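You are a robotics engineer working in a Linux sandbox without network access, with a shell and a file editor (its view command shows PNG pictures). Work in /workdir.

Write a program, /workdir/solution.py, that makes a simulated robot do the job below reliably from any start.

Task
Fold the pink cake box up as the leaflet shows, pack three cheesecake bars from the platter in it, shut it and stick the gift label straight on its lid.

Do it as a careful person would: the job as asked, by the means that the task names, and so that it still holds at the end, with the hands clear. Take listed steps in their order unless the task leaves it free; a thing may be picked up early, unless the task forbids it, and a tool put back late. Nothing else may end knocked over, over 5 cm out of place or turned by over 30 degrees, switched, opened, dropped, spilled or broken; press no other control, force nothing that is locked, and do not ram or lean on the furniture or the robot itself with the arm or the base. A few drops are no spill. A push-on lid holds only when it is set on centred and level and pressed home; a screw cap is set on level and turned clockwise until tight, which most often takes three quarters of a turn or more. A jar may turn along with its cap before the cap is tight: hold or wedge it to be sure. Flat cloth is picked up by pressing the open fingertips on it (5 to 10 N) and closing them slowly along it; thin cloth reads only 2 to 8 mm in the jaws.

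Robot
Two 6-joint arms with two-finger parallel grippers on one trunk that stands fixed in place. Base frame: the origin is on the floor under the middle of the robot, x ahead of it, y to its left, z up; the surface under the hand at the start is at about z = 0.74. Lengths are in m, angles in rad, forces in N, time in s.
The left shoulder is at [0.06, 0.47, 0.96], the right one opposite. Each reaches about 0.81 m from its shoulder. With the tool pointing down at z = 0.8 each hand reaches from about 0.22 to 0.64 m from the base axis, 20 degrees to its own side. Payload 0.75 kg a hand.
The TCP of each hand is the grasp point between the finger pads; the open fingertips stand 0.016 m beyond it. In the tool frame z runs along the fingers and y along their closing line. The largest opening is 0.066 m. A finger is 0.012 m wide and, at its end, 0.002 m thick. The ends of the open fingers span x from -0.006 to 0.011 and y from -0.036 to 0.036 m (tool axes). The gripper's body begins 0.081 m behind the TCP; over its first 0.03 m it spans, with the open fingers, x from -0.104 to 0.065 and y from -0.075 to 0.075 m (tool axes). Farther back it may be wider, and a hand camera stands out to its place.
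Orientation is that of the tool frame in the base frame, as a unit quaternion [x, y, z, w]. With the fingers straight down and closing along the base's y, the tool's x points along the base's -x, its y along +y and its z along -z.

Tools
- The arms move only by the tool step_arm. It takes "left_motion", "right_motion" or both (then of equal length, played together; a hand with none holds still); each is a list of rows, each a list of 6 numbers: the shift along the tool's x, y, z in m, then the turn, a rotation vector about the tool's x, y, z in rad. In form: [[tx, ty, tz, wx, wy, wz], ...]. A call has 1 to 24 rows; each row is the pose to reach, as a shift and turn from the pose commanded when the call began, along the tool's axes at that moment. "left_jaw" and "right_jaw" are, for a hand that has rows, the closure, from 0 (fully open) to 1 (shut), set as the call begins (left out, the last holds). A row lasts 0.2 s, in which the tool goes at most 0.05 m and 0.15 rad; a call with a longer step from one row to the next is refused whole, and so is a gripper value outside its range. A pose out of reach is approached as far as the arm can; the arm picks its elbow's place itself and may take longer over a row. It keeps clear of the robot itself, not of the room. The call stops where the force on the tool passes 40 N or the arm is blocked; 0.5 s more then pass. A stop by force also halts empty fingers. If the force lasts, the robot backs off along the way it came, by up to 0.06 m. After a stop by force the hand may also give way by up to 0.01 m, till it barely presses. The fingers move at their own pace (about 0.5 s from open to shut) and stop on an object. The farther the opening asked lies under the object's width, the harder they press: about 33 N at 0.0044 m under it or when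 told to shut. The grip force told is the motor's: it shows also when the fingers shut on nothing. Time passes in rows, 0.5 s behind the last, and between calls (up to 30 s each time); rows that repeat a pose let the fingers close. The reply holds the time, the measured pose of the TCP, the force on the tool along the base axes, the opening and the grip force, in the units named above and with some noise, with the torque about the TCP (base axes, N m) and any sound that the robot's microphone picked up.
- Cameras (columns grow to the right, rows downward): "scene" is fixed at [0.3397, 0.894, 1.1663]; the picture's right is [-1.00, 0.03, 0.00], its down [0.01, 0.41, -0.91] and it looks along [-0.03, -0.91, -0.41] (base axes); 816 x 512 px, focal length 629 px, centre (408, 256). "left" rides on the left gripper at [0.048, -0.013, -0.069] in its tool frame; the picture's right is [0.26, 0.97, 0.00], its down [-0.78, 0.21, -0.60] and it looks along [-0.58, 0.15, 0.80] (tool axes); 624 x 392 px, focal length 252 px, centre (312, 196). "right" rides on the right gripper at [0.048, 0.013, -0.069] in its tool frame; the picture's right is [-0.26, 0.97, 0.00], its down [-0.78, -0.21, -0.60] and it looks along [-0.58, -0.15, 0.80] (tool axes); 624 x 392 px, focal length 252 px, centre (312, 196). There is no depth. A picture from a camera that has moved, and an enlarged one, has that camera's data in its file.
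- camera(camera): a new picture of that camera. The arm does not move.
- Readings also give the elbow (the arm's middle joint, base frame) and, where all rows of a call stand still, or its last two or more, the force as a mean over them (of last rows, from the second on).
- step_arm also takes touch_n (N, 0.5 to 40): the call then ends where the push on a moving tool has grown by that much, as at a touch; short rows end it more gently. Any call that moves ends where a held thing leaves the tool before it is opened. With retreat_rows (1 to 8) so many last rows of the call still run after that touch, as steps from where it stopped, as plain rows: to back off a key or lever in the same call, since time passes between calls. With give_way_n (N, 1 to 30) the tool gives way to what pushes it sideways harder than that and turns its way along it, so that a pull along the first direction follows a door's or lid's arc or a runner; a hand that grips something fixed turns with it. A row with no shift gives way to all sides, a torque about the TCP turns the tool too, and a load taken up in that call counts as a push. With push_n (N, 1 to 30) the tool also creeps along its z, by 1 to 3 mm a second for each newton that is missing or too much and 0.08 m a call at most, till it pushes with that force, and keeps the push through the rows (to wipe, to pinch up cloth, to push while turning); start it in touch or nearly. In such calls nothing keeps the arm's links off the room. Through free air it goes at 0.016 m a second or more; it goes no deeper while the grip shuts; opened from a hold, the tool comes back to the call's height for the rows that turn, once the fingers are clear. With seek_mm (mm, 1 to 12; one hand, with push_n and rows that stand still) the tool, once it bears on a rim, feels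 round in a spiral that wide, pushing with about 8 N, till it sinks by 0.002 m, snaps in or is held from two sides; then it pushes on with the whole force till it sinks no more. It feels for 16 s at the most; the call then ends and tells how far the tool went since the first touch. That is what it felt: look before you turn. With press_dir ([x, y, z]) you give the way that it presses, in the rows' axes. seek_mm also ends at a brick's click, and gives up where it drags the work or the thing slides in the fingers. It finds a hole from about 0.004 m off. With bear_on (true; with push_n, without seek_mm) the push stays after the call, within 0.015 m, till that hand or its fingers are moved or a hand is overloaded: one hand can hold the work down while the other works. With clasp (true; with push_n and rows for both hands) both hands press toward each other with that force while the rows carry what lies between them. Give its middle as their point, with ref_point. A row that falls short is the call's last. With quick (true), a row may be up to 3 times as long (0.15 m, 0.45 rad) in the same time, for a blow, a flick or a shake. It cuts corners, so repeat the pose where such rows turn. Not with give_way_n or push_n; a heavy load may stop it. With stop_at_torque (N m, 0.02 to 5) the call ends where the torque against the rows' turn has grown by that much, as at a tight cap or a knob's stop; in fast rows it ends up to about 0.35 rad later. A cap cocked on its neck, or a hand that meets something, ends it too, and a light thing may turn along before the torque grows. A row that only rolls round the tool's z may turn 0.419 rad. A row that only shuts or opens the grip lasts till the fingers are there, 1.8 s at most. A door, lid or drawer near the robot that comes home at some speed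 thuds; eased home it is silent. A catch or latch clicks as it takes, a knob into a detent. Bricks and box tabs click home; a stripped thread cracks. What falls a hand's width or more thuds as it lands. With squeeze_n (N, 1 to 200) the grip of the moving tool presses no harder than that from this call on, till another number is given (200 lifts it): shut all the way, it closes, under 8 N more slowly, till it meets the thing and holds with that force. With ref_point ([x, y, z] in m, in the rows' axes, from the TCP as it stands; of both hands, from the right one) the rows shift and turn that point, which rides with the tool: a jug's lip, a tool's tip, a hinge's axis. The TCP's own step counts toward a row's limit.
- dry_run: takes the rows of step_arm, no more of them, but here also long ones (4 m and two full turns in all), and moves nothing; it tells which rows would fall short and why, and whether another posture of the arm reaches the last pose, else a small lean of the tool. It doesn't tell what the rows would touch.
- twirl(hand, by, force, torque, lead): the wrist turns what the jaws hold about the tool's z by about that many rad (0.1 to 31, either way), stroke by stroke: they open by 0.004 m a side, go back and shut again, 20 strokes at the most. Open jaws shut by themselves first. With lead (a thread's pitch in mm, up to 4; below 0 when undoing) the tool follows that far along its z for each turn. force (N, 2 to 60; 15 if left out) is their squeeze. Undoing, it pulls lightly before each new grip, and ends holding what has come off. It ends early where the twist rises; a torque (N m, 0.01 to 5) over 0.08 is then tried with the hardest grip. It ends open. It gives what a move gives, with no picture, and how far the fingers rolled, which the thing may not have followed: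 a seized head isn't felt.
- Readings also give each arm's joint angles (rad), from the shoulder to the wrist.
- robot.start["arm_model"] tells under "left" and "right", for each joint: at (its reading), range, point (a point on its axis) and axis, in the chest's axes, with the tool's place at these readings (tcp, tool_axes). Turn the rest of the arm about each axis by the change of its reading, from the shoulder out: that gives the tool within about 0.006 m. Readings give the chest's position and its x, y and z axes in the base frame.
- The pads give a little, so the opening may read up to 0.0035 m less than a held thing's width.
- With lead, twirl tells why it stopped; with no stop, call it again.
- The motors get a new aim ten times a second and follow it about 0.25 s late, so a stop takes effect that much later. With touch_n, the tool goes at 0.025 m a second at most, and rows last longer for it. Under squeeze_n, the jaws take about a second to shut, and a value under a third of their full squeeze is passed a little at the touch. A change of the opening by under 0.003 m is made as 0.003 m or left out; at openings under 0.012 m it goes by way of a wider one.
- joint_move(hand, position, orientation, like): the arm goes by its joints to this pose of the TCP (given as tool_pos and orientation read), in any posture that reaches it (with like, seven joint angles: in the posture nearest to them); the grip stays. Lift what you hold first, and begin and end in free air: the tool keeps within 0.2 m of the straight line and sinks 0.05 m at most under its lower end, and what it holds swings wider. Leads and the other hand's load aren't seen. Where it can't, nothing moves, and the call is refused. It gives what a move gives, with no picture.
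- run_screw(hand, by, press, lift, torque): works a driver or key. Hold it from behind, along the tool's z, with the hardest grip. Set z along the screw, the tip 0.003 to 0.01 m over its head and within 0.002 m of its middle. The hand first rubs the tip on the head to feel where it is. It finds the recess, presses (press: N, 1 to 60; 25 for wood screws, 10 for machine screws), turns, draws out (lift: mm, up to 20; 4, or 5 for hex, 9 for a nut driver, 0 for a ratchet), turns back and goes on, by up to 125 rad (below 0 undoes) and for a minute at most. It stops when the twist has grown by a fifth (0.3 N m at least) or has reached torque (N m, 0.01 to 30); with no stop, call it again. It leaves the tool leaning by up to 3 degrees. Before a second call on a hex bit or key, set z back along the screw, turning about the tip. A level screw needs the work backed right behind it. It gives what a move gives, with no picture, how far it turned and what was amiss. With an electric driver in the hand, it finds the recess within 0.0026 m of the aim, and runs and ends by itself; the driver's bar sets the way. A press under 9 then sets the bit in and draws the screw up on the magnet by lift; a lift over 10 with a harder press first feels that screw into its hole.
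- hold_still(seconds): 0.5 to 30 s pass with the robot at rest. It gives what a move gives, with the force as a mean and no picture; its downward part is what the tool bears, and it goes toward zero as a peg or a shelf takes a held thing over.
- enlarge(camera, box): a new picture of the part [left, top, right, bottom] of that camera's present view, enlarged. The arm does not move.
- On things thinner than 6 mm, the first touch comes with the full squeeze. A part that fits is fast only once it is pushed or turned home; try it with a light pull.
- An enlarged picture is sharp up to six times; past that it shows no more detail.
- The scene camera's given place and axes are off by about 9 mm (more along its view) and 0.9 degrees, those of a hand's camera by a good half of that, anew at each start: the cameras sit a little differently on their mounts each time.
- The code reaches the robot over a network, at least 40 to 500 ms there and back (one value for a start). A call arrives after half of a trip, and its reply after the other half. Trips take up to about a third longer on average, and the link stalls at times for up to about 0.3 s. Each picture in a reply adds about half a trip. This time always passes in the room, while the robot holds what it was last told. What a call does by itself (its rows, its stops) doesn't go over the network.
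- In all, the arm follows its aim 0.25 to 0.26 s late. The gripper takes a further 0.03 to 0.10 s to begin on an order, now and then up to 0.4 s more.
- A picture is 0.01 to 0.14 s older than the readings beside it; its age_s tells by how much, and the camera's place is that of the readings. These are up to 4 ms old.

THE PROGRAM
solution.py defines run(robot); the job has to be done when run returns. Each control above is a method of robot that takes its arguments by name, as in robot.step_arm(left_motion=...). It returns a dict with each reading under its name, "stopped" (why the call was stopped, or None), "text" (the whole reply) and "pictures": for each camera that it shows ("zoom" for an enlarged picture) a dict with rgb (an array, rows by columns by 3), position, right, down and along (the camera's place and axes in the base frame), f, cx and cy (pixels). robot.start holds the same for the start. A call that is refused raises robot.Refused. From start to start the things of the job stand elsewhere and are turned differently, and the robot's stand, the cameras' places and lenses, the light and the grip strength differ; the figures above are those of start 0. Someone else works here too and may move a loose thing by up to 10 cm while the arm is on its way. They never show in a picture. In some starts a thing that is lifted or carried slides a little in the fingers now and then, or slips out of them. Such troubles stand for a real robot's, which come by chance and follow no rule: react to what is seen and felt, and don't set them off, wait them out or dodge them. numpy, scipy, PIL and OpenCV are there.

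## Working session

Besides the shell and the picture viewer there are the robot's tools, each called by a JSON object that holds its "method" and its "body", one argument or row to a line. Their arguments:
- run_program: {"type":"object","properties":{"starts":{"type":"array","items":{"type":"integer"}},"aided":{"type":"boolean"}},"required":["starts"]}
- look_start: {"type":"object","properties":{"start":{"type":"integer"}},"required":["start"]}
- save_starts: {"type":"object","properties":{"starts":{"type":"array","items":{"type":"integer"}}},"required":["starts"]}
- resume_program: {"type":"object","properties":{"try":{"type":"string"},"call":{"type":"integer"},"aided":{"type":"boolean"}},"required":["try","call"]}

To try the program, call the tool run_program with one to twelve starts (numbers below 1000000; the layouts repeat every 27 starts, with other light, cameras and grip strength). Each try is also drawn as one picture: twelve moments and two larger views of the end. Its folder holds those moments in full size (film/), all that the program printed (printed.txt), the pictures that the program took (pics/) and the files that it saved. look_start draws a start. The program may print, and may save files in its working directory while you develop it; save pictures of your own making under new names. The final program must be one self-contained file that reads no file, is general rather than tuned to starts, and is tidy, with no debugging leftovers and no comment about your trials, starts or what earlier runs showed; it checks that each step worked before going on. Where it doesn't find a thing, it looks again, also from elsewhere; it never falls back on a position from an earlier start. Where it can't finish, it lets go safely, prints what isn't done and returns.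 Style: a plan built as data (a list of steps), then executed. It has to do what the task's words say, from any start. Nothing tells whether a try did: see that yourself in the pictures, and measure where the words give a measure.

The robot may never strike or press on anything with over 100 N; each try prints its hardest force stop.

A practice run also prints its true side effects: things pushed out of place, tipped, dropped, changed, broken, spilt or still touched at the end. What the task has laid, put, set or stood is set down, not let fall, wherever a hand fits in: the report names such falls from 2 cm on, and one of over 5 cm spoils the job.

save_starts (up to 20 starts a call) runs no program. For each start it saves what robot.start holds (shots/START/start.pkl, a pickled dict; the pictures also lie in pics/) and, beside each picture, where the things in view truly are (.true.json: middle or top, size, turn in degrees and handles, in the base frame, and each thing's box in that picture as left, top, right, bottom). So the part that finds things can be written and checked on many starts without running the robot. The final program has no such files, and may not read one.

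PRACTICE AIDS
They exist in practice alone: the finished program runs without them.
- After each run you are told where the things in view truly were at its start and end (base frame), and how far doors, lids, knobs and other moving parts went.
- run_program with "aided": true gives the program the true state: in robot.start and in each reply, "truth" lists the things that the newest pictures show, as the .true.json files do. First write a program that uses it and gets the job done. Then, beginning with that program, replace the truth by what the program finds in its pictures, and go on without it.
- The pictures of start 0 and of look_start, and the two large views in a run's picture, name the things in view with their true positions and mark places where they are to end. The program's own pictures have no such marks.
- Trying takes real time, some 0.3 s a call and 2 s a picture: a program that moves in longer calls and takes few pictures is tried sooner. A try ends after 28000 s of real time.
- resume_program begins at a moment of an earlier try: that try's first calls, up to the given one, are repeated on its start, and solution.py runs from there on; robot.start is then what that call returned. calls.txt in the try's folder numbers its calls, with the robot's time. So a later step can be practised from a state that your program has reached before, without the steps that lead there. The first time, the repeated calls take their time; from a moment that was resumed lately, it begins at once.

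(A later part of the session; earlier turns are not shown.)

```bash
cd /workdir && cat src/exp.py
```

```text
class Job:
    def __init__(self, api):
        self.bot = Robot(api)

    def setup(self):
        b = self.bot
        b.right.offset = np.radians([1.01, -0.12, 0.15, -2.37, -0.8, 0.4]); b.left.offset = np.radians([0.44, -0.2, 0.55, -0.21, -1.87, -1.38])
        b.sync(b.left); b.sync(b.right)
        self.locate()

    def locate(self):
        self.box = true_box()

    def way(self, *v):
        return self.box[:3, :3] @ np.array(v, float)

    def at(self, tip, lean=(0, 0), mount=(0, -1), local=TIP):
        R = axes(-self.way(*np.tan(np.radians(lean)), 1), -self.way(*mount, 0))
        return pose(apply(self.box, np.array(tip, float) * MM) - R @ local, R)

    def where(self, arm, local=TIP):
        return apply(inv(self.box), apply(arm.pose, local)) / MM

    def hold(self, arm, x, y, lean, mount=(0, -1), force=18, high=90, z=3):
        b = self.bot
        b.swing(arm, self.at((x, y, max(high, z + 45)), lean, mount), jaw=0)
        b.settle(arm, self.at((x, y, z + 12), lean, mount))
        b.go(arm, self.at((x, y, z + 2), lean, mount))
        b.go(arm, arm.goal, arm.goal, push=-force * UP)
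        if abs(arm.force[2] - force) > 3:
            b.go(arm, arm.goal, push=arm.push + (arm.force[2] - force) * UP)
        print('  hold', self.where(arm).round(1), arm.force)

    def let_go(self, arm, rise=80):
        self.bot.go(arm, arm.goal, push=0)
        self.bot.go(arm, pose(UP * rise * MM) @ arm.goal)

    def shift(self, x, y, yaw):
        b = self.bot; L, R = b.arms; force = 9
        self.hold(L, -180, 0, (0, 0), (1, 0), force=force); self.hold(R, 180, 0, (0, 0), (-1, 0), force=force)
        goal = pose([x, y, 0.74], turn(UP * np.radians(yaw)))
        grips = {a: inv(self.box) @ a.goal for a in b.arms}
        n = int(max(norm(apply(goal @ g, TIP) - a.tip) for a, g in grips.items()) / 0.025) + 1
        for k in range(n):
            B = blend(self.box, goal, (k + 1) / n)
            for a, g in grips.items():
                way = apply(B @ g, TIP) - apply(a.goal, TIP)
                a.push = 0.5 * force * way / max(norm(way), 0.005) + UP * (a.push[2] + 0.5 * (a.force[2] - force))
            b.move({a: [B @ g] for a, g in grips.items()}, step=0.008)
            print('  dragged', [((a.tip - apply(a.goal, TIP)) / MM).round(1) for a in b.arms], L.force, R.force)
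        for a in b.arms: a.push = np.zeros(3)
        b.move({a: [pose(UP * 0.01) @ a.goal] for a in b.arms})
        b.move({a: [pose(UP * 0.07) @ a.goal] for a in b.arms}); self.locate()

    def rock(self, arm, hinge, out, length, mount, top=50, press=22, squeeze=12, gap=4, tilt=-2.0, then=None):
        b = self.bot; out = np.array([*out, 0.0]); hinge = np.array([*hinge, 0.0])
        R0 = self.at(hinge, (0, 0), mount)[:3, :3]
        side = np.sign(R0[:, 1] @ self.way(*out)); axis = np.cross(self.way(*out), UP)
        def A(inner, width, a):
            R = turn(axis * np.radians(a)) @ R0
            return pose(inner - R @ (TIP - np.array([0, side * (width / 2 + 1) * MM, 0])), R)
        fingers = lambda: [self.where(arm, TIP + np.array([0, s * side * arm.width / 2, 0])) - hinge for s in (-1, 1)]
        o = []
        def W():
            i, e = fingers()
            o.append(f'[{i @ out:.1f},{i[2]:.1f} {e @ out:.1f},{e[2]:.1f} w{arm.width / MM:.1f} F{arm.force @ self.way(*out):.0f},{arm.force[2]:.0f} T{np.array(b.api.last[arm.name + "_ft_torque"]) @ axis:.2f} {ang()}]')
        start = apply(self.box, (hinge + (length + gap - 67) * out + 2.8 * UP) * MM)
        b.swing(arm, A(start + 0.05 * UP, 66, tilt), jaw=66)
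        b.settle(arm, A(start + 0.008 * UP, 66, tilt)); W()
        b.go(arm, A(start, 66, tilt)); b.go(arm, arm.goal, arm.goal, push=-press * UP); W()
        b.go(arm, *[arm.goal] * 6, jaw=0, squeeze_n=squeeze); W()
        w = arm.width / MM
        pivot = apply(arm.pose, TIP - np.array([0, side * (w / 2 + 1) * MM, 0])); pivot[2] = start[2]
        for a in (10, 25, top):
            b.go(arm, *[A(pivot, w, x) for x in np.linspace(a - 9, a, 3)], push=-0.7 * press * UP); W()
        b.wait(3)
        if then: then()
        b.go(arm, A(pivot, w, top - 10), A(pivot, w, top / 2))
        b.go(arm, A(pivot + 0.003 * UP, w, top / 2), arm.goal, push=0, jaw=66)
        b.go(arm, pose(0.06 * (UP + 0.2 * self.way(*out))) @ A(pivot, w, top / 2))
        b.api.camera(camera=arm.name); print('  rock', o[2], o[-1], ang()); self.locate()

    def show(self, arm, lo=TIP):
        print('  ', self.where(arm, lo).round(1), arm.force, ang())


    def peek(self, arm, cam='scene'):
        self.bot.api.camera(camera=cam); x = THINGS['pink cake box']
        print('  ', *self.where(arm).round().astype(int), 'F', *arm.force.round().astype(int), ang(), '|', *(np.array(x['centre']) * 1000).round().astype(int), int(x['yaw']), x['tilt'])

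    def back_ear(self, s, e, a=90, tilt=0, back=0, up=0, rho=17, r=36, phi=36):
        X, Y = np.eye(3)[:2]
        T = self.box @ about(np.array([0, -56.5, 0]) * MM, X, tilt) @ about(np.array([0, 56.5, 1.4]) * MM, X, a) @ about(np.array([s * 90, 0, 1.4]) * MM, Y, -s * e)
        R = axes((-s * cosd(phi), -sind(phi), 0), (s * sind(phi), -cosd(phi), 0))
        return pose(UP * up * MM) @ T @ pose(np.array([s * (90 + rho), 56.5 + r, 1.4]) * MM - R @ (TIP + [0, 0, back * MM]), R)

    def seesaw(self):
        b = self.bot; L, R = b.arms
        G = lambda **k: self.back_ear(-1, 20, 0, 30, **k)
        b.swing(L, G(back=90, up=100), True)
        b.go(L, G(back=70, up=30), jaw=66)
        b.swing(R, self.at((30, -92, 80), (20, 18), (-1, 0)), jaw=0)
        b.go(R, self.at((30, -88, 42), (20, 18), (-1, 0)))
        b.go(R, self.at((30, -97, 25), (20, 18), (-1, 0)), self.at((30, -102, 5), (20, 18), (-1, 0)), step=0.008, push=-6 * UP)
        b.settle(L, G(back=60, up=-5))
        b.go(L, G(up=-5), step=0.015)
        b.go(L, *[G()] * 5, jaw=0, squeeze_n=200); self.peek(L); print(L.width)
        b.go(R, self.at((30, -100, 50), (20, 5), (-1, 0)), self.at((220, -90, 140), (20, 5), (-1, 0)), push=0)

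    def back_wall(self):
        b = self.bot; L, R = b.arms
        G = lambda a: self.back_ear(-1, np.clip(30 * (90 - a) / 60, -22, 28), a)
        arc = lambda a, up=0, r=50: self.at((45, 56.5 + r * cosd(a), 3 + r * sind(a) + up), (12, 10), (1, 0))
        b.go(L, G(45), step=0.01)
        b.go(L, *[G(x) for x in range(60, 141, 10)], push=-6 * UP, step=0.01); self.peek(L)
        b.swing(R, self.at((200, 40, 120), (12, 10), (1, 0)), jaw=0)
        b.go(R, self.at((60, 40, 90), (12, 10), (1, 0))); b.settle(R, arc(136, 15)); b.go(R, arc(136), arc(140)); self.peek(R)
        b.go(L, *[L.goal] * 2, jaw=36, push=0); self.peek(R)
        b.go(R, arc(147), arc(154), step=0.005, push=-12 * UP); self.peek(R)
        b.wait(6); self.peek(R)
        b.go(R, arc(147), arc(138), step=0.005, push=-3 * UP); self.peek(R)
        b.go(L, *[L.goal] * 5, jaw=0, push=-4 * UP); self.peek(L); print(L.width)
        b.go(R, arc(138, 20), self.at((60, 40, 90), (12, 10), (1, 0)), self.at((220, 0, 140), (12, 10), (1, 0)), push=0)
        b.go(L, *[G(x) for x in (130, 120, 108)], self.back_ear(-1, -3, 92), push=-3 * UP); self.peek(L)
        self.locate()
        hold = inv(self.box) @ L.goal
        self.box = pose([0.335, 0, 0.74], turn(UP * np.radians(-90)))
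        b.go(L, self.box @ hold, step=0.01); self.peek(L)

    def fold_back_ear(self, s):
        b = self.bot; arm, other = self.hands(s)
        self.locate()
        self.hold(other, -s * 138, -25, (0, -10), (-s, 0), force=22)
        if s > 0:
            self.park(s); b.swing(arm, self.back_ear(s, 10, back=120, up=60), True)
            b.settle(arm, self.back_ear(s, -9, back=60), jaw=40)
            b.go(arm, self.back_ear(s, -9), step=0.015)
            b.go(arm, *[arm.goal] * 5, jaw=0, squeeze_n=200); self.peek(arm); print(arm.width)
        b.go(arm, *[self.back_ear(s, e) for e in range(0, 141, 20)], push=0)
        b.wait(6); self.peek(arm)
        b.go(arm, *[self.back_ear(s, e) for e in (120, 100, 92)]); self.peek(arm)
        b.go(arm, *[arm.goal] * 2, jaw=24); self.peek(arm)
        b.go(arm, self.back_ear(s, 88, back=30, up=20), self.back_ear(s, 85, back=70, up=50)); self.peek(arm)
        b.swing(arm, self.on(s, (220, -80, 170)))
        self.let_go(other, 120); self.peek(arm); self.locate()

    def front2(self):
        self.rock(self.bot.right, (45, -56.5), (0, -1), 56.6, (-1, 0), 50)

    def hands(self, s):
        b = self.bot
        return (b.right, b.left) if s > 0 else (b.left, b.right)

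    def on(self, s, tip, lean=(0, 0), mount=(0, -1), inner=0):
        T = self.at((s * tip[0], *tip[1:]), (s * lean[0], lean[1]), (s * mount[0], mount[1]))
        return pose(T[:3, 1] * np.sign(T[:3, 1] @ self.way(s, 0, 0)) * inner / 2 * MM) @ T

    def park(self, s):
        self.bot.swing(self.hands(s)[0], self.on(s, (250, -30, 160)))

    def side_rock(self, s, top=45):
        self.park(-s)
        self.rock(self.hands(s)[0], (s * 163.2, -10), (s, 0), 61, (0, -1), top)

    def front_push(self):
        b = self.bot; L, R = b.arms
        self.hold(R, 138, 0, (18, 0), (1, 0), force=25)
        arc = lambda a, r, ly: self.at((35, -56.5 - r * cosd(a), 1 + r * sind(a)), (-15, ly), (0, -1))
        b.swing(L, self.at((35, -125, 90), (-15, 5), (0, -1)), jaw=0)
        b.go(L, self.at((35, -124, 16), (-15, 5), (0, -1))); self.peek(L)
        b.go(L, arc(25, 58, 5), arc(40, 52, 0), arc(55, 50, -5), arc(70, 50, -10), *[arc(a, 52, -12) for a in (85, 100, 115, 130, 145, 160)], step=0.008, push=-4 * UP); self.peek(L)
        b.wait(12); self.peek(L)
        b.go(L, *[arc(a, 52, -12) for a in (130, 110, 90, 70)], arc(65, 60, -10), arc(75, 110, -10), step=0.015, push=0)
        self.peek(L); self.locate()

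    def fold_front_ear(self, s):
        b = self.bot; arm, other = self.hands(s)
        if s > 0:
            self.let_go(arm, 120); self.hold(other, -s * 138, -25, (0, -10), (-s, 0), force=22)
        G = lambda e, z=36, rho=30: self.on(s, (90 + rho * cosd(e), -57.5 + rho * sind(e), z), (0, 0), (-cosd(e), -sind(e)))
        b.swing(arm, G(0, 100), jaw=36); b.settle(arm, G(0, 75)); b.go(arm, G(0))
        b.go(arm, *[arm.goal] * 5, jaw=0, squeeze_n=200); self.peek(arm, arm.name); print(arm.width)
        b.go(arm, *[G(e) for e in (20, 40, 55, 70, 85, 100, 115, 130, 140)])
        b.wait(8); self.peek(arm, arm.name)
        b.go(arm, *[G(e) for e in (120, 100, 90)])
        b.go(arm, *[arm.goal] * 2, jaw=24)
        b.go(arm, G(88, 110)); self.peek(arm); self.locate()

    def see(self, s):
        arm = self.hands(s)[0]; n = 'right' if s > 0 else 'left'; self.bot.api.camera(camera=arm.name)
        print('  ', *self.where(arm).round().astype(int), 'F', *arm.force.round().astype(int), *ang(n + ' outer wall', n + ' wall top', n + ' inner wall', 'front wall', n + ' front ear', n + ' back ear'), round(arm.width / MM, 1))

    def lift_side(self, s):
        b = self.bot; arm, other = self.hands(s)
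        if other.push.any(): self.let_go(other, 110)
        if arm.push.any(): self.let_go(arm, 110)
        self.park(s); self.locate()
        self.hold(other, -s * 45, -22, (-s * 4, 0), (-s, 0), force=24, high=110)
        P = lambda x, z, w=0, lean=0: self.on(s, (x, -8, z), (lean, 0), inner=-w)
        b.swing(arm, P(230, 60, 40), jaw=40); b.settle(arm, P(230, 8, 40))
        b.go(arm, *[P(*x, 40) for x in ((219, 9), (211, 22), (199, 34), (183, 42), (170, 42))], step=0.008)
        b.go(arm, *[P(166, 42)] * 5, jaw=0, squeeze_n=200); self.see(s)
        Q = lambda o, lean, up=40, r=70: P(93.2 + r * cosd(o) + up * sind(lean), 1.4 + r * sind(o) + up * cosd(lean), 0, lean)
        b.go(arm, *[Q(o, 0) for o in range(10, 91, 10)], step=0.012); self.see(s)
        b.wait(3)
        b.go(arm, Q(70, 10), Q(55, 15)); b.go(arm, *[arm.goal] * 2, jaw=56); self.see(s)

    def crease_top(self, s):
        b = self.bot; arm, other = self.hands(s)
        P = lambda x, z, w=0, lean=0: self.on(s, (x, -8, z), (lean, 0), inner=-w)
        Q = lambda o, lean, up=1.5, r=63.1: P(93.2 + r * cosd(o) + up * sind(lean), 1.4 + r * sind(o) + up * cosd(lean), 0, lean)
        b.settle(arm, Q(48, 15)); self.see(s)
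        b.go(arm, Q(56, 15), Q(65, 15), jaw=20)
        b.go(arm, *[Q(70, 15)] * 4, jaw=0); self.see(s)
        b.go(arm, *[Q(*x) for x in ((60, 0), (55, -10), (45, -20), (35, -28), (27, -28))], step=0.008)
        b.wait(4); self.see(s)
        b.go(arm, Q(36, -22), Q(44, -15)); b.go(arm, *[arm.goal] * 2, jaw=30)
        b.go(arm, Q(44, -15, 80)); self.see(s)

    def roll(self, s, X=97):
        b = self.bot; arm, other = self.hands(s); inward = self.way(-s, 0, 0); w = 45
        P = lambda x, z, lean, w=w: self.on(s, (x, -22, z), (lean, max(0, 8 - lean / 2)), inner=-w)
        def see():
            f = [self.where(arm, TIP + [0, k * arm.width / 2, 0]) for k in (-1, 1)]
            print('   fingers', *[p[[0, 2]].round(1) for p in f], 'push %.1f' % (arm.push @ inward), end=''); self.see(s)
        b.swing(arm, P(240, 85, 30, 64), True, jaw=64); b.settle(arm, P(205, 56, 33, 64))
        b.go(arm, P(150, 46, 33, 64), P(125, 42, 33, 64), step=0.008, push=2 * inward); see()
        b.go(arm, P(110, 44, 33, 64), step=0.008); see()
        w = 50
        b.go(arm, P(110, 46, 35, w)); b.go(arm, arm.goal, jaw=w); see()
        for z, lean in ((48, 35), (46, 26), (43, 18), (39, 10)):
            b.insist(arm, P(X, z, lean, w), along=inward, step=0.005); see()
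        for w, z in ((41, 39), (32, 38), (23, 37)):
            b.go(arm, P(X - 1, z, 2, w)); b.insist(arm, arm.goal, arm.goal, jaw=w, along=inward); see()

    def seat(self, s):
        b = self.bot; arm, other = self.hands(s); inward = self.way(-s, 0, 0)
        P = lambda x, z, lean, w: self.on(s, (x, -22, z), (lean, max(0, 8 - lean / 2)), inner=-w)
        def see():
            f = [self.where(arm, TIP + [0, k * arm.width / 2, 0]) for k in (-1, 1)]
            print('   fingers', *[p[[0, 2]].round(1) for p in f], 'push %.1f' % (arm.push @ inward), b.heard, end=''); self.see(s)
        b.go(arm, P(95, 28, 2, 23), push=0, step=0.005); see()
        b.go(arm, P(90.3, 28, 1, 0), jaw=12); b.go(arm, *[arm.goal] * 4, jaw=0, squeeze_n=200); see()
        b.go(arm, *[arm.goal] * 2, jaw=0, squeeze_n=13); see()
        for z in (18, 10, 2):
            b.go(arm, P(90.3, z, 1, 0), step=0.002); see()
        b.go(arm, P(90.3, self.where(arm)[2], 2, 0)); b.go(arm, arm.goal, jaw=30, squeeze_n=200); see()

    def press_top(self, s):
        b = self.bot; arm, other = self.hands(s)
        b.go(arm, pose(UP * 0.08) @ arm.goal); self.see(s)
        P = lambda z: self.on(s, (87.5, -8, z), (3, -8), (1, 0))
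        b.swing(arm, self.on(s, (150, -30, 120), (3, -8), (1, 0)), jaw=0)
        b.settle(arm, P(95), P(78)); b.go(arm, P(68)); self.see(s)
        for f in (12, 24):
            b.go(arm, P(67), P(67), push=-f * UP); print(b.heard, end=''); self.see(s)
        self.let_go(arm, 40); self.see(s)

    def clear(self):
        for s in (1, -1):
            arm = self.hands(s)[0]
            if arm.push.any(): self.let_go(arm, 110)
            self.bot.go(arm, self.on(s, (150, -40, 130), (3, -8), (1, 0)) if s > 0 else arm.goal)
            self.park(s)
        self.bot.api.camera(camera='scene'); self.locate()

    def pack(self, x):
        b = self.bot; L = b.left
        b.swing(L, pose([0.42, 0.36, 0.95], axes(-UP, (1, 0, 0))), jaw=66); b.api.camera(camera='left')
        bars = [t for t in THINGS['bars'] if t['centre'][1] > 0.2]; t = min(bars, key=lambda t: t['centre'][1]); print(t)
        bar = pose([*t['centre'][:2], 0.746], turn(UP * np.radians(wrap(t['yaw'], 180) - 90)))
        grip = lambda z: pose(np.array([0, -8, z]) * MM, axes((0, sind(10), -cosd(10)), (0, 1, 0))) @ pose(-TIP)
        b.swing(L, bar @ grip(70)); b.settle(L, bar @ grip(40)); b.go(L, bar @ grip(10), step=0.015)
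        b.go(L, L.goal, jaw=0, squeeze_n=4.5); print('  width', L.width, b.api.last['left_finger_force'])
        b.go(L, *[L.goal] * 3); print('  width', L.width, b.api.last['left_finger_force'], apply(inv(bar), L.tip))
        b.go(L, bar @ grip(45), step=0.015)
        at = lambda x, y, z: self.box @ pose(np.array([x, y, z]) * MM) @ grip(10)
        b.go(L, at(-170, 0, 45), at(-150, 0, 80), step=0.02); b.settle(L, at(x, 2, 80), step=0.02)
        b.settle(L, at(x, 3, 35), step=0.015); b.go(L, at(x, 3, 1), step=0.008); print('  ', self.where(L).round(1), L.force, L.width)
        b.go(L, L.goal, L.goal, jaw=46, squeeze_n=200); b.go(L, at(x, 3, 30), at(x, -5, 100), step=0.015)
        self.bars()

    def bars(self):
        self.bot.api.camera(camera='left'); self.locate()
        print('  bars', [((apply(inv(self.box), t['centre']) / MM).round(1), t['yaw'] - THINGS['pink cake box']['yaw'], t['tilt']) for t in THINGS['bars']])

    def spread(self):
        b = self.bot; L = b.left
        P = lambda z: self.at((0, 0, z), (0, -10))
        b.go(L, P(80), jaw=0); b.settle(L, P(42)); b.go(L, P(12), step=0.008)
        for w in (15, 28, 40):
            b.go(L, L.goal, L.goal, jaw=w)
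        b.go(L, P(100)); self.bars()

    def lid_frame(self, lam=0):
        X = np.eye(3)[0]
        return self.box @ about(np.array([0, 56.5, 1.4]) * MM, X, 89.5) @ about(np.array([0, 119.5, 1.4]) * MM, X, lam)

    def flap(self, T, s, x, y, phi, back=0, off=0):
        R = axes((-s * cosd(phi), -sind(phi), 0), (s * sind(phi), -cosd(phi), 0))
        return T @ pose(np.array([s * x, y, 1.4 + off]) * MM - R @ (TIP + [0, 0, back * MM]), R)

    def clamp(self, s):
        b = self.bot; arm = self.hands(s)[0]
        P = lambda z: self.on(s, (52, -56.5, z), (12, 0), (1, 0))
        b.swing(arm, P(110), jaw=30); b.settle(arm, P(80)); b.go(arm, P(42), step=0.015)
        b.go(arm, *[arm.goal] * 4, jaw=0, squeeze_n=200); b.go(arm, arm.goal, push=-18 * UP); print('  clamp', arm.width, arm.force)

    def unclamp(self, s):
        b = self.bot; arm = self.hands(s)[0]
        b.go(arm, arm.goal, push=0); b.go(arm, arm.goal, jaw=30); b.go(arm, self.on(s, (65, -60, 110), (12, 0), (1, 0)))

    def lidsee(self, arm):
        self.bot.api.camera(camera='scene'); x = THINGS['pink cake box']
        print('  ', *self.where(arm).round().astype(int), 'F', *arm.force.round().astype(int), 'w %.1f' % (arm.width / MM), *ang('lid', 'tuck flap', 'left lid wing', 'right lid wing'), '|', *(np.array(x['centre']) * 1000).round().astype(int), int(x['yaw']), x['tilt'])

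    def fold_tuck(self, top=120):
        b = self.bot; R = b.right
        self.bars(); self.clamp(-1)
        G = lambda a, back=0: self.flap(self.lid_frame() @ about(np.array([0, 229.1, 1.4]) * MM, (1, 0, 0), a), 1, 60, 264, 20, back)
        b.swing(R, G(0, 110), TUCK_FLIP, jaw=40); b.settle(R, G(0, 50)); b.go(R, G(0), step=0.015)
        b.go(R, *[R.goal] * 4, jaw=0, squeeze_n=200); self.lidsee(R)
        b.go(R, *[G(a) for a in np.linspace(0, top, 9)]); self.lidsee(R)
        b.go(R, G(top - 20), G(top - 40), G(top - 48)); b.go(R, R.goal, jaw=30); b.go(R, G(top - 48, 90)); self.lidsee(R)

    def wing_frame(self, s, e):
        return self.lid_frame() @ about(np.array([s * 81.8, 0, 1.4]) * MM, (0, 1, 0), -s * e)

    def turn_wing(self, s, top=105):
        b = self.bot; arm, other = self.hands(s)
        if s < 0:
            self.unclamp(-1); self.park(-1); self.clamp(1)
        G = lambda e, back=0: self.flap(self.wing_frame(s, e), s, 115, 182, 20, back)
        b.swing(arm, G(0, 90), WING_FLIP, jaw=40); b.settle(arm, G(0, 45)); b.go(arm, G(0), step=0.015)
        b.go(arm, *[arm.goal] * 4, jaw=0, squeeze_n=200); self.lidsee(arm)
        b.go(arm, *[G(e) for e in np.linspace(0, top, 7)]); self.lidsee(arm)
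        b.go(arm, G(top - 20), G(top - 42)); b.go(arm, arm.goal, jaw=30); b.go(arm, G(top - 42, 50), G(25, 70)); self.lidsee(arm)

    def squeeze_wing(self, s):
        b = self.bot; arm, other = self.hands(s)
        S = lambda x, w, rear=5: self.flap(self.lid_frame(), s, x, 180, 22, 0, w / 2 - rear)
        inward = self.way(-s, 0, 0)
        b.settle(arm, S(150, 37, 12), jaw=37); b.go(arm, S(110, 37, 12), S(82, 37, 12), step=0.01, push=3 * inward); self.lidsee(arm)
        b.insist(arm, S(66, 37, 12), along=inward, step=0.01, within=2); self.lidsee(arm)
        b.insist(arm, S(52, 37, 10), along=inward, step=0.01, within=2); self.lidsee(arm)
        b.go(arm, *[S(50, 22, 3)] * 6, jaw=0, squeeze_n=9, push=0); self.lidsee(arm)
        b.go(arm, S(50, 30, 4), jaw=30, squeeze_n=200); b.go(arm, S(56, 40, 5), jaw=42); b.go(arm, S(70, 44), S(100, 44), S(150, 44), step=0.008); self.lidsee(arm)

    def close(self, a=117, d=35, w=39):
        b = self.bot; L, R = b.arms
        self.unclamp(1); self.park(1); self.park(-1); b.api.camera(camera='scene'); self.locate()
        self.hold(L, -87, -20, (-35, 0), (-1, 0), force=18, z=68)
        def P(y, z, lean, w=w):   # tip of the front finger
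            T = self.at((35, y, z), (15, lean), (-1, 0))
            return pose(T[:3, 1] * np.sign(T[:3, 1] @ self.way(0, 1, 0)) * w / 2 * MM) @ T
        def C(lam, lean):
            return P(56.5 - 109.6 * sind(lam) - d * sind(lam + a) + 1.4 * cosd(180 - lam - a) * -1, 64.4 + 109.6 * cosd(lam) + d * cosd(lam + a) + 1.4 * sind(lam + a), lean)
        b.swing(R, P(30, 240, 0), jaw=w); b.settle(R, P(30, 212, 0)); self.lidsee(R)
        b.go(R, P(28, 175, 0), C(0, 0), step=0.008, push=-5 * UP); self.lidsee(R)
        for lam in (12, 22, 32):
            b.go(R, C(lam, 0), step=0.006, push=-4 * UP + self.way(0, -2, 0)); self.lidsee(R)
        for lam in (44, 54, 62, 68, 73):
            b.go(R, C(lam, 32 - lam), step=0.006, push=-2 * UP + self.way(0, -1, 0)); self.lidsee(R)
        A = self.where(R, TIP + [0, np.sign(R.pose[:3, 1] @ self.way(0, 1, 0)) * w / 2 * MM, 0]); print('   A', A)
        Q = lambda y, z, lean: P(y - w * cosd(lean), z + w * sind(lean), lean)
        b.go(R, Q(A[1], A[2] - 2, -25), Q(A[1], A[2] - 4, -10), Q(A[1] - 2, A[2] - 5, 0), push=-4 * UP); self.lidsee(R)
        b.go(R, P(-58, A[2] - 6, 0), jaw=60); b.go(R, P(-62, 66, 0), step=0.005); self.lidsee(R)
        b.go(R, R.goal, R.goal, push=-12 * UP); self.lidsee(R)
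        self.let_go(R, 50); self.lidsee(R); b.wait(5); self.lidsee(R)

    def label_look(self):
        b = self.bot; L, R = b.arms
        self.let_go(L, 80); self.park(-1); self.park(1); b.api.camera(camera='scene')
        t = THINGS['gift label']; print(t)
        lab = pose(t['centre'], turn(UP * np.radians(t['yaw'])))
        G = lambda y, z, down: lab @ pose(np.array([0, y, z]) * MM, axes((0, cosd(down), -sind(down)), (1, 0, 0))) @ pose(-TIP)
        b.swing(R, G(-110, 70, 60), jaw=66); r = b.api.camera(camera='right'); b.api.enlarge(camera='right', box=[156, 0, 468, 196])
        b.api.enlarge(camera='scene', box=[590, 380, 816, 512]); b.api.enlarge(camera='scene', box=[600, 130, 816, 380])

    def lsee(self, box=[520, 330, 816, 512]):
        self.bot.api.enlarge(camera='scene', box=box); t = THINGS['gift label']; R = self.bot.right
        print('  ', t['centre'], t['yaw'], t['tilt'], t['size'], t['foot_top_z'], R.force.round(), R.width, R.tip.round(3))

    def peel(self):
        b = self.bot; L, R = b.arms
        t = THINGS['gift label']; lab = pose(t['centre'], turn(UP * np.radians(t['yaw'])))
        G = lambda y, z, down, back=0: lab @ pose(np.array([0, y, z]) * MM, axes((0, cosd(down), -sind(down)), (1, 0, 0))) @ pose(-TIP - [0, 0, back * MM])
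        b.swing(R, G(-33, 0, 45, 60), jaw=28); b.settle(R, G(-33, 0, 45, 25)); b.settle(R, G(-33, 0, 45), step=0.01); self.lsee()
        b.go(R, *[R.goal] * 4, jaw=0, squeeze_n=200); self.lsee()
        b.go(R, G(-31, 15, 40), step=0.005); self.lsee()
        b.go(R, G(-28, 35, 30), step=0.005); self.lsee()
        b.go(R, G(-28, 65, 30), step=0.005); self.lsee([480, 240, 816, 450])
        b.go(R, G(-50, 100, 30), step=0.01); self.lsee([440, 200, 776, 410]); b.api.camera(camera='right')

    def stick(self):
        b = self.bot; L, R = b.arms; self.locate()
        lab = self.box @ pose(np.array([20, 0, 66]) * MM); box = [250, 230, 520, 400]
        G = lambda y, z, down, back=0: lab @ pose(np.array([0, y, z]) * MM, axes((0, cosd(down), -sind(down)), (1, 0, 0))) @ pose(-TIP - [0, 0, back * MM])
        def see():
            self.lsee(box); print('      ', (apply(inv(lab), THINGS['gift label']['centre']) / MM).round(), (apply(inv(lab), R.tip) / MM).round(), THINGS['pink cake box']['centre'], THINGS['pink cake box']['yaw'])
        b.go(R, G(-25, 90, 25), step=0.02); b.settle(R, G(-22, 55, 25)); see()
        b.go(R, G(-22, 38, 25), step=0.004); see()
        b.go(R, G(-27, 22, 28), G(-30, 9, 35), step=0.004); see()
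        self.hold(L, 15, 20, (-30, 0), (-1, 0), force=10, z=68); see()
        b.go(R, R.goal, R.goal, jaw=12); see()
        b.go(R, G(-45, 6, 35), G(-62, 6, 35), step=0.004, push=self.way(0, -3, 0)); see()
        b.go(R, G(-62, 40, 40), push=0); see(); self.park(1)
        P = lambda y, z: self.at((20, y, 66 + z), (-10, 0), (-1, 0))
        b.go(L, L.goal, push=0); b.go(L, P(20, 12))
        for y in (37, 7, -7, -22, -37):
            b.go(L, P(y, 12), P(y, 0), push=0, step=0.008); b.go(L, L.goal, push=-6 * UP); print(L.force.round(), end=''); b.go(L, P(y, 12), push=0)
        b.go(L, P(0, 80)); see(); self.park(-1); b.wait(10); see()

TUCK_FLIP = True; WING_FLIP = True
PLAN = [('setup',), ('shift', 0.36, 0, -90)] * 3 + [('front2',), ('side_rock', -1), ('side_rock', 1), ('park', -1), ('seesaw',), ('back_wall',), ('fold_back_ear', -1), ('fold_back_ear', 1), ('front_push',), ('fold_front_ear', -1), ('fold_front_ear', 1), ('lift_side', -1), ('crease_top', -1), ('roll', -1), ('seat', -1), ('press_top', -1), ('lift_side', 1), ('crease_top', 1), ('roll', 1), ('seat', 1), ('press_top', 1)]
PLAN += [('clear',), ('pack', -28), ('pack', 28), ('spread',), ('pack', 0)]
PLAN += [('fold_tuck',), ('turn_wing', 1), ('squeeze_wing', 1), ('turn_wing', -1), ('squeeze_wing', -1)]
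PLAN += [('close',)]
PLAN += [('label_look',)]
PLAN += [('peel',)]
PLAN += [('stick',)]
```

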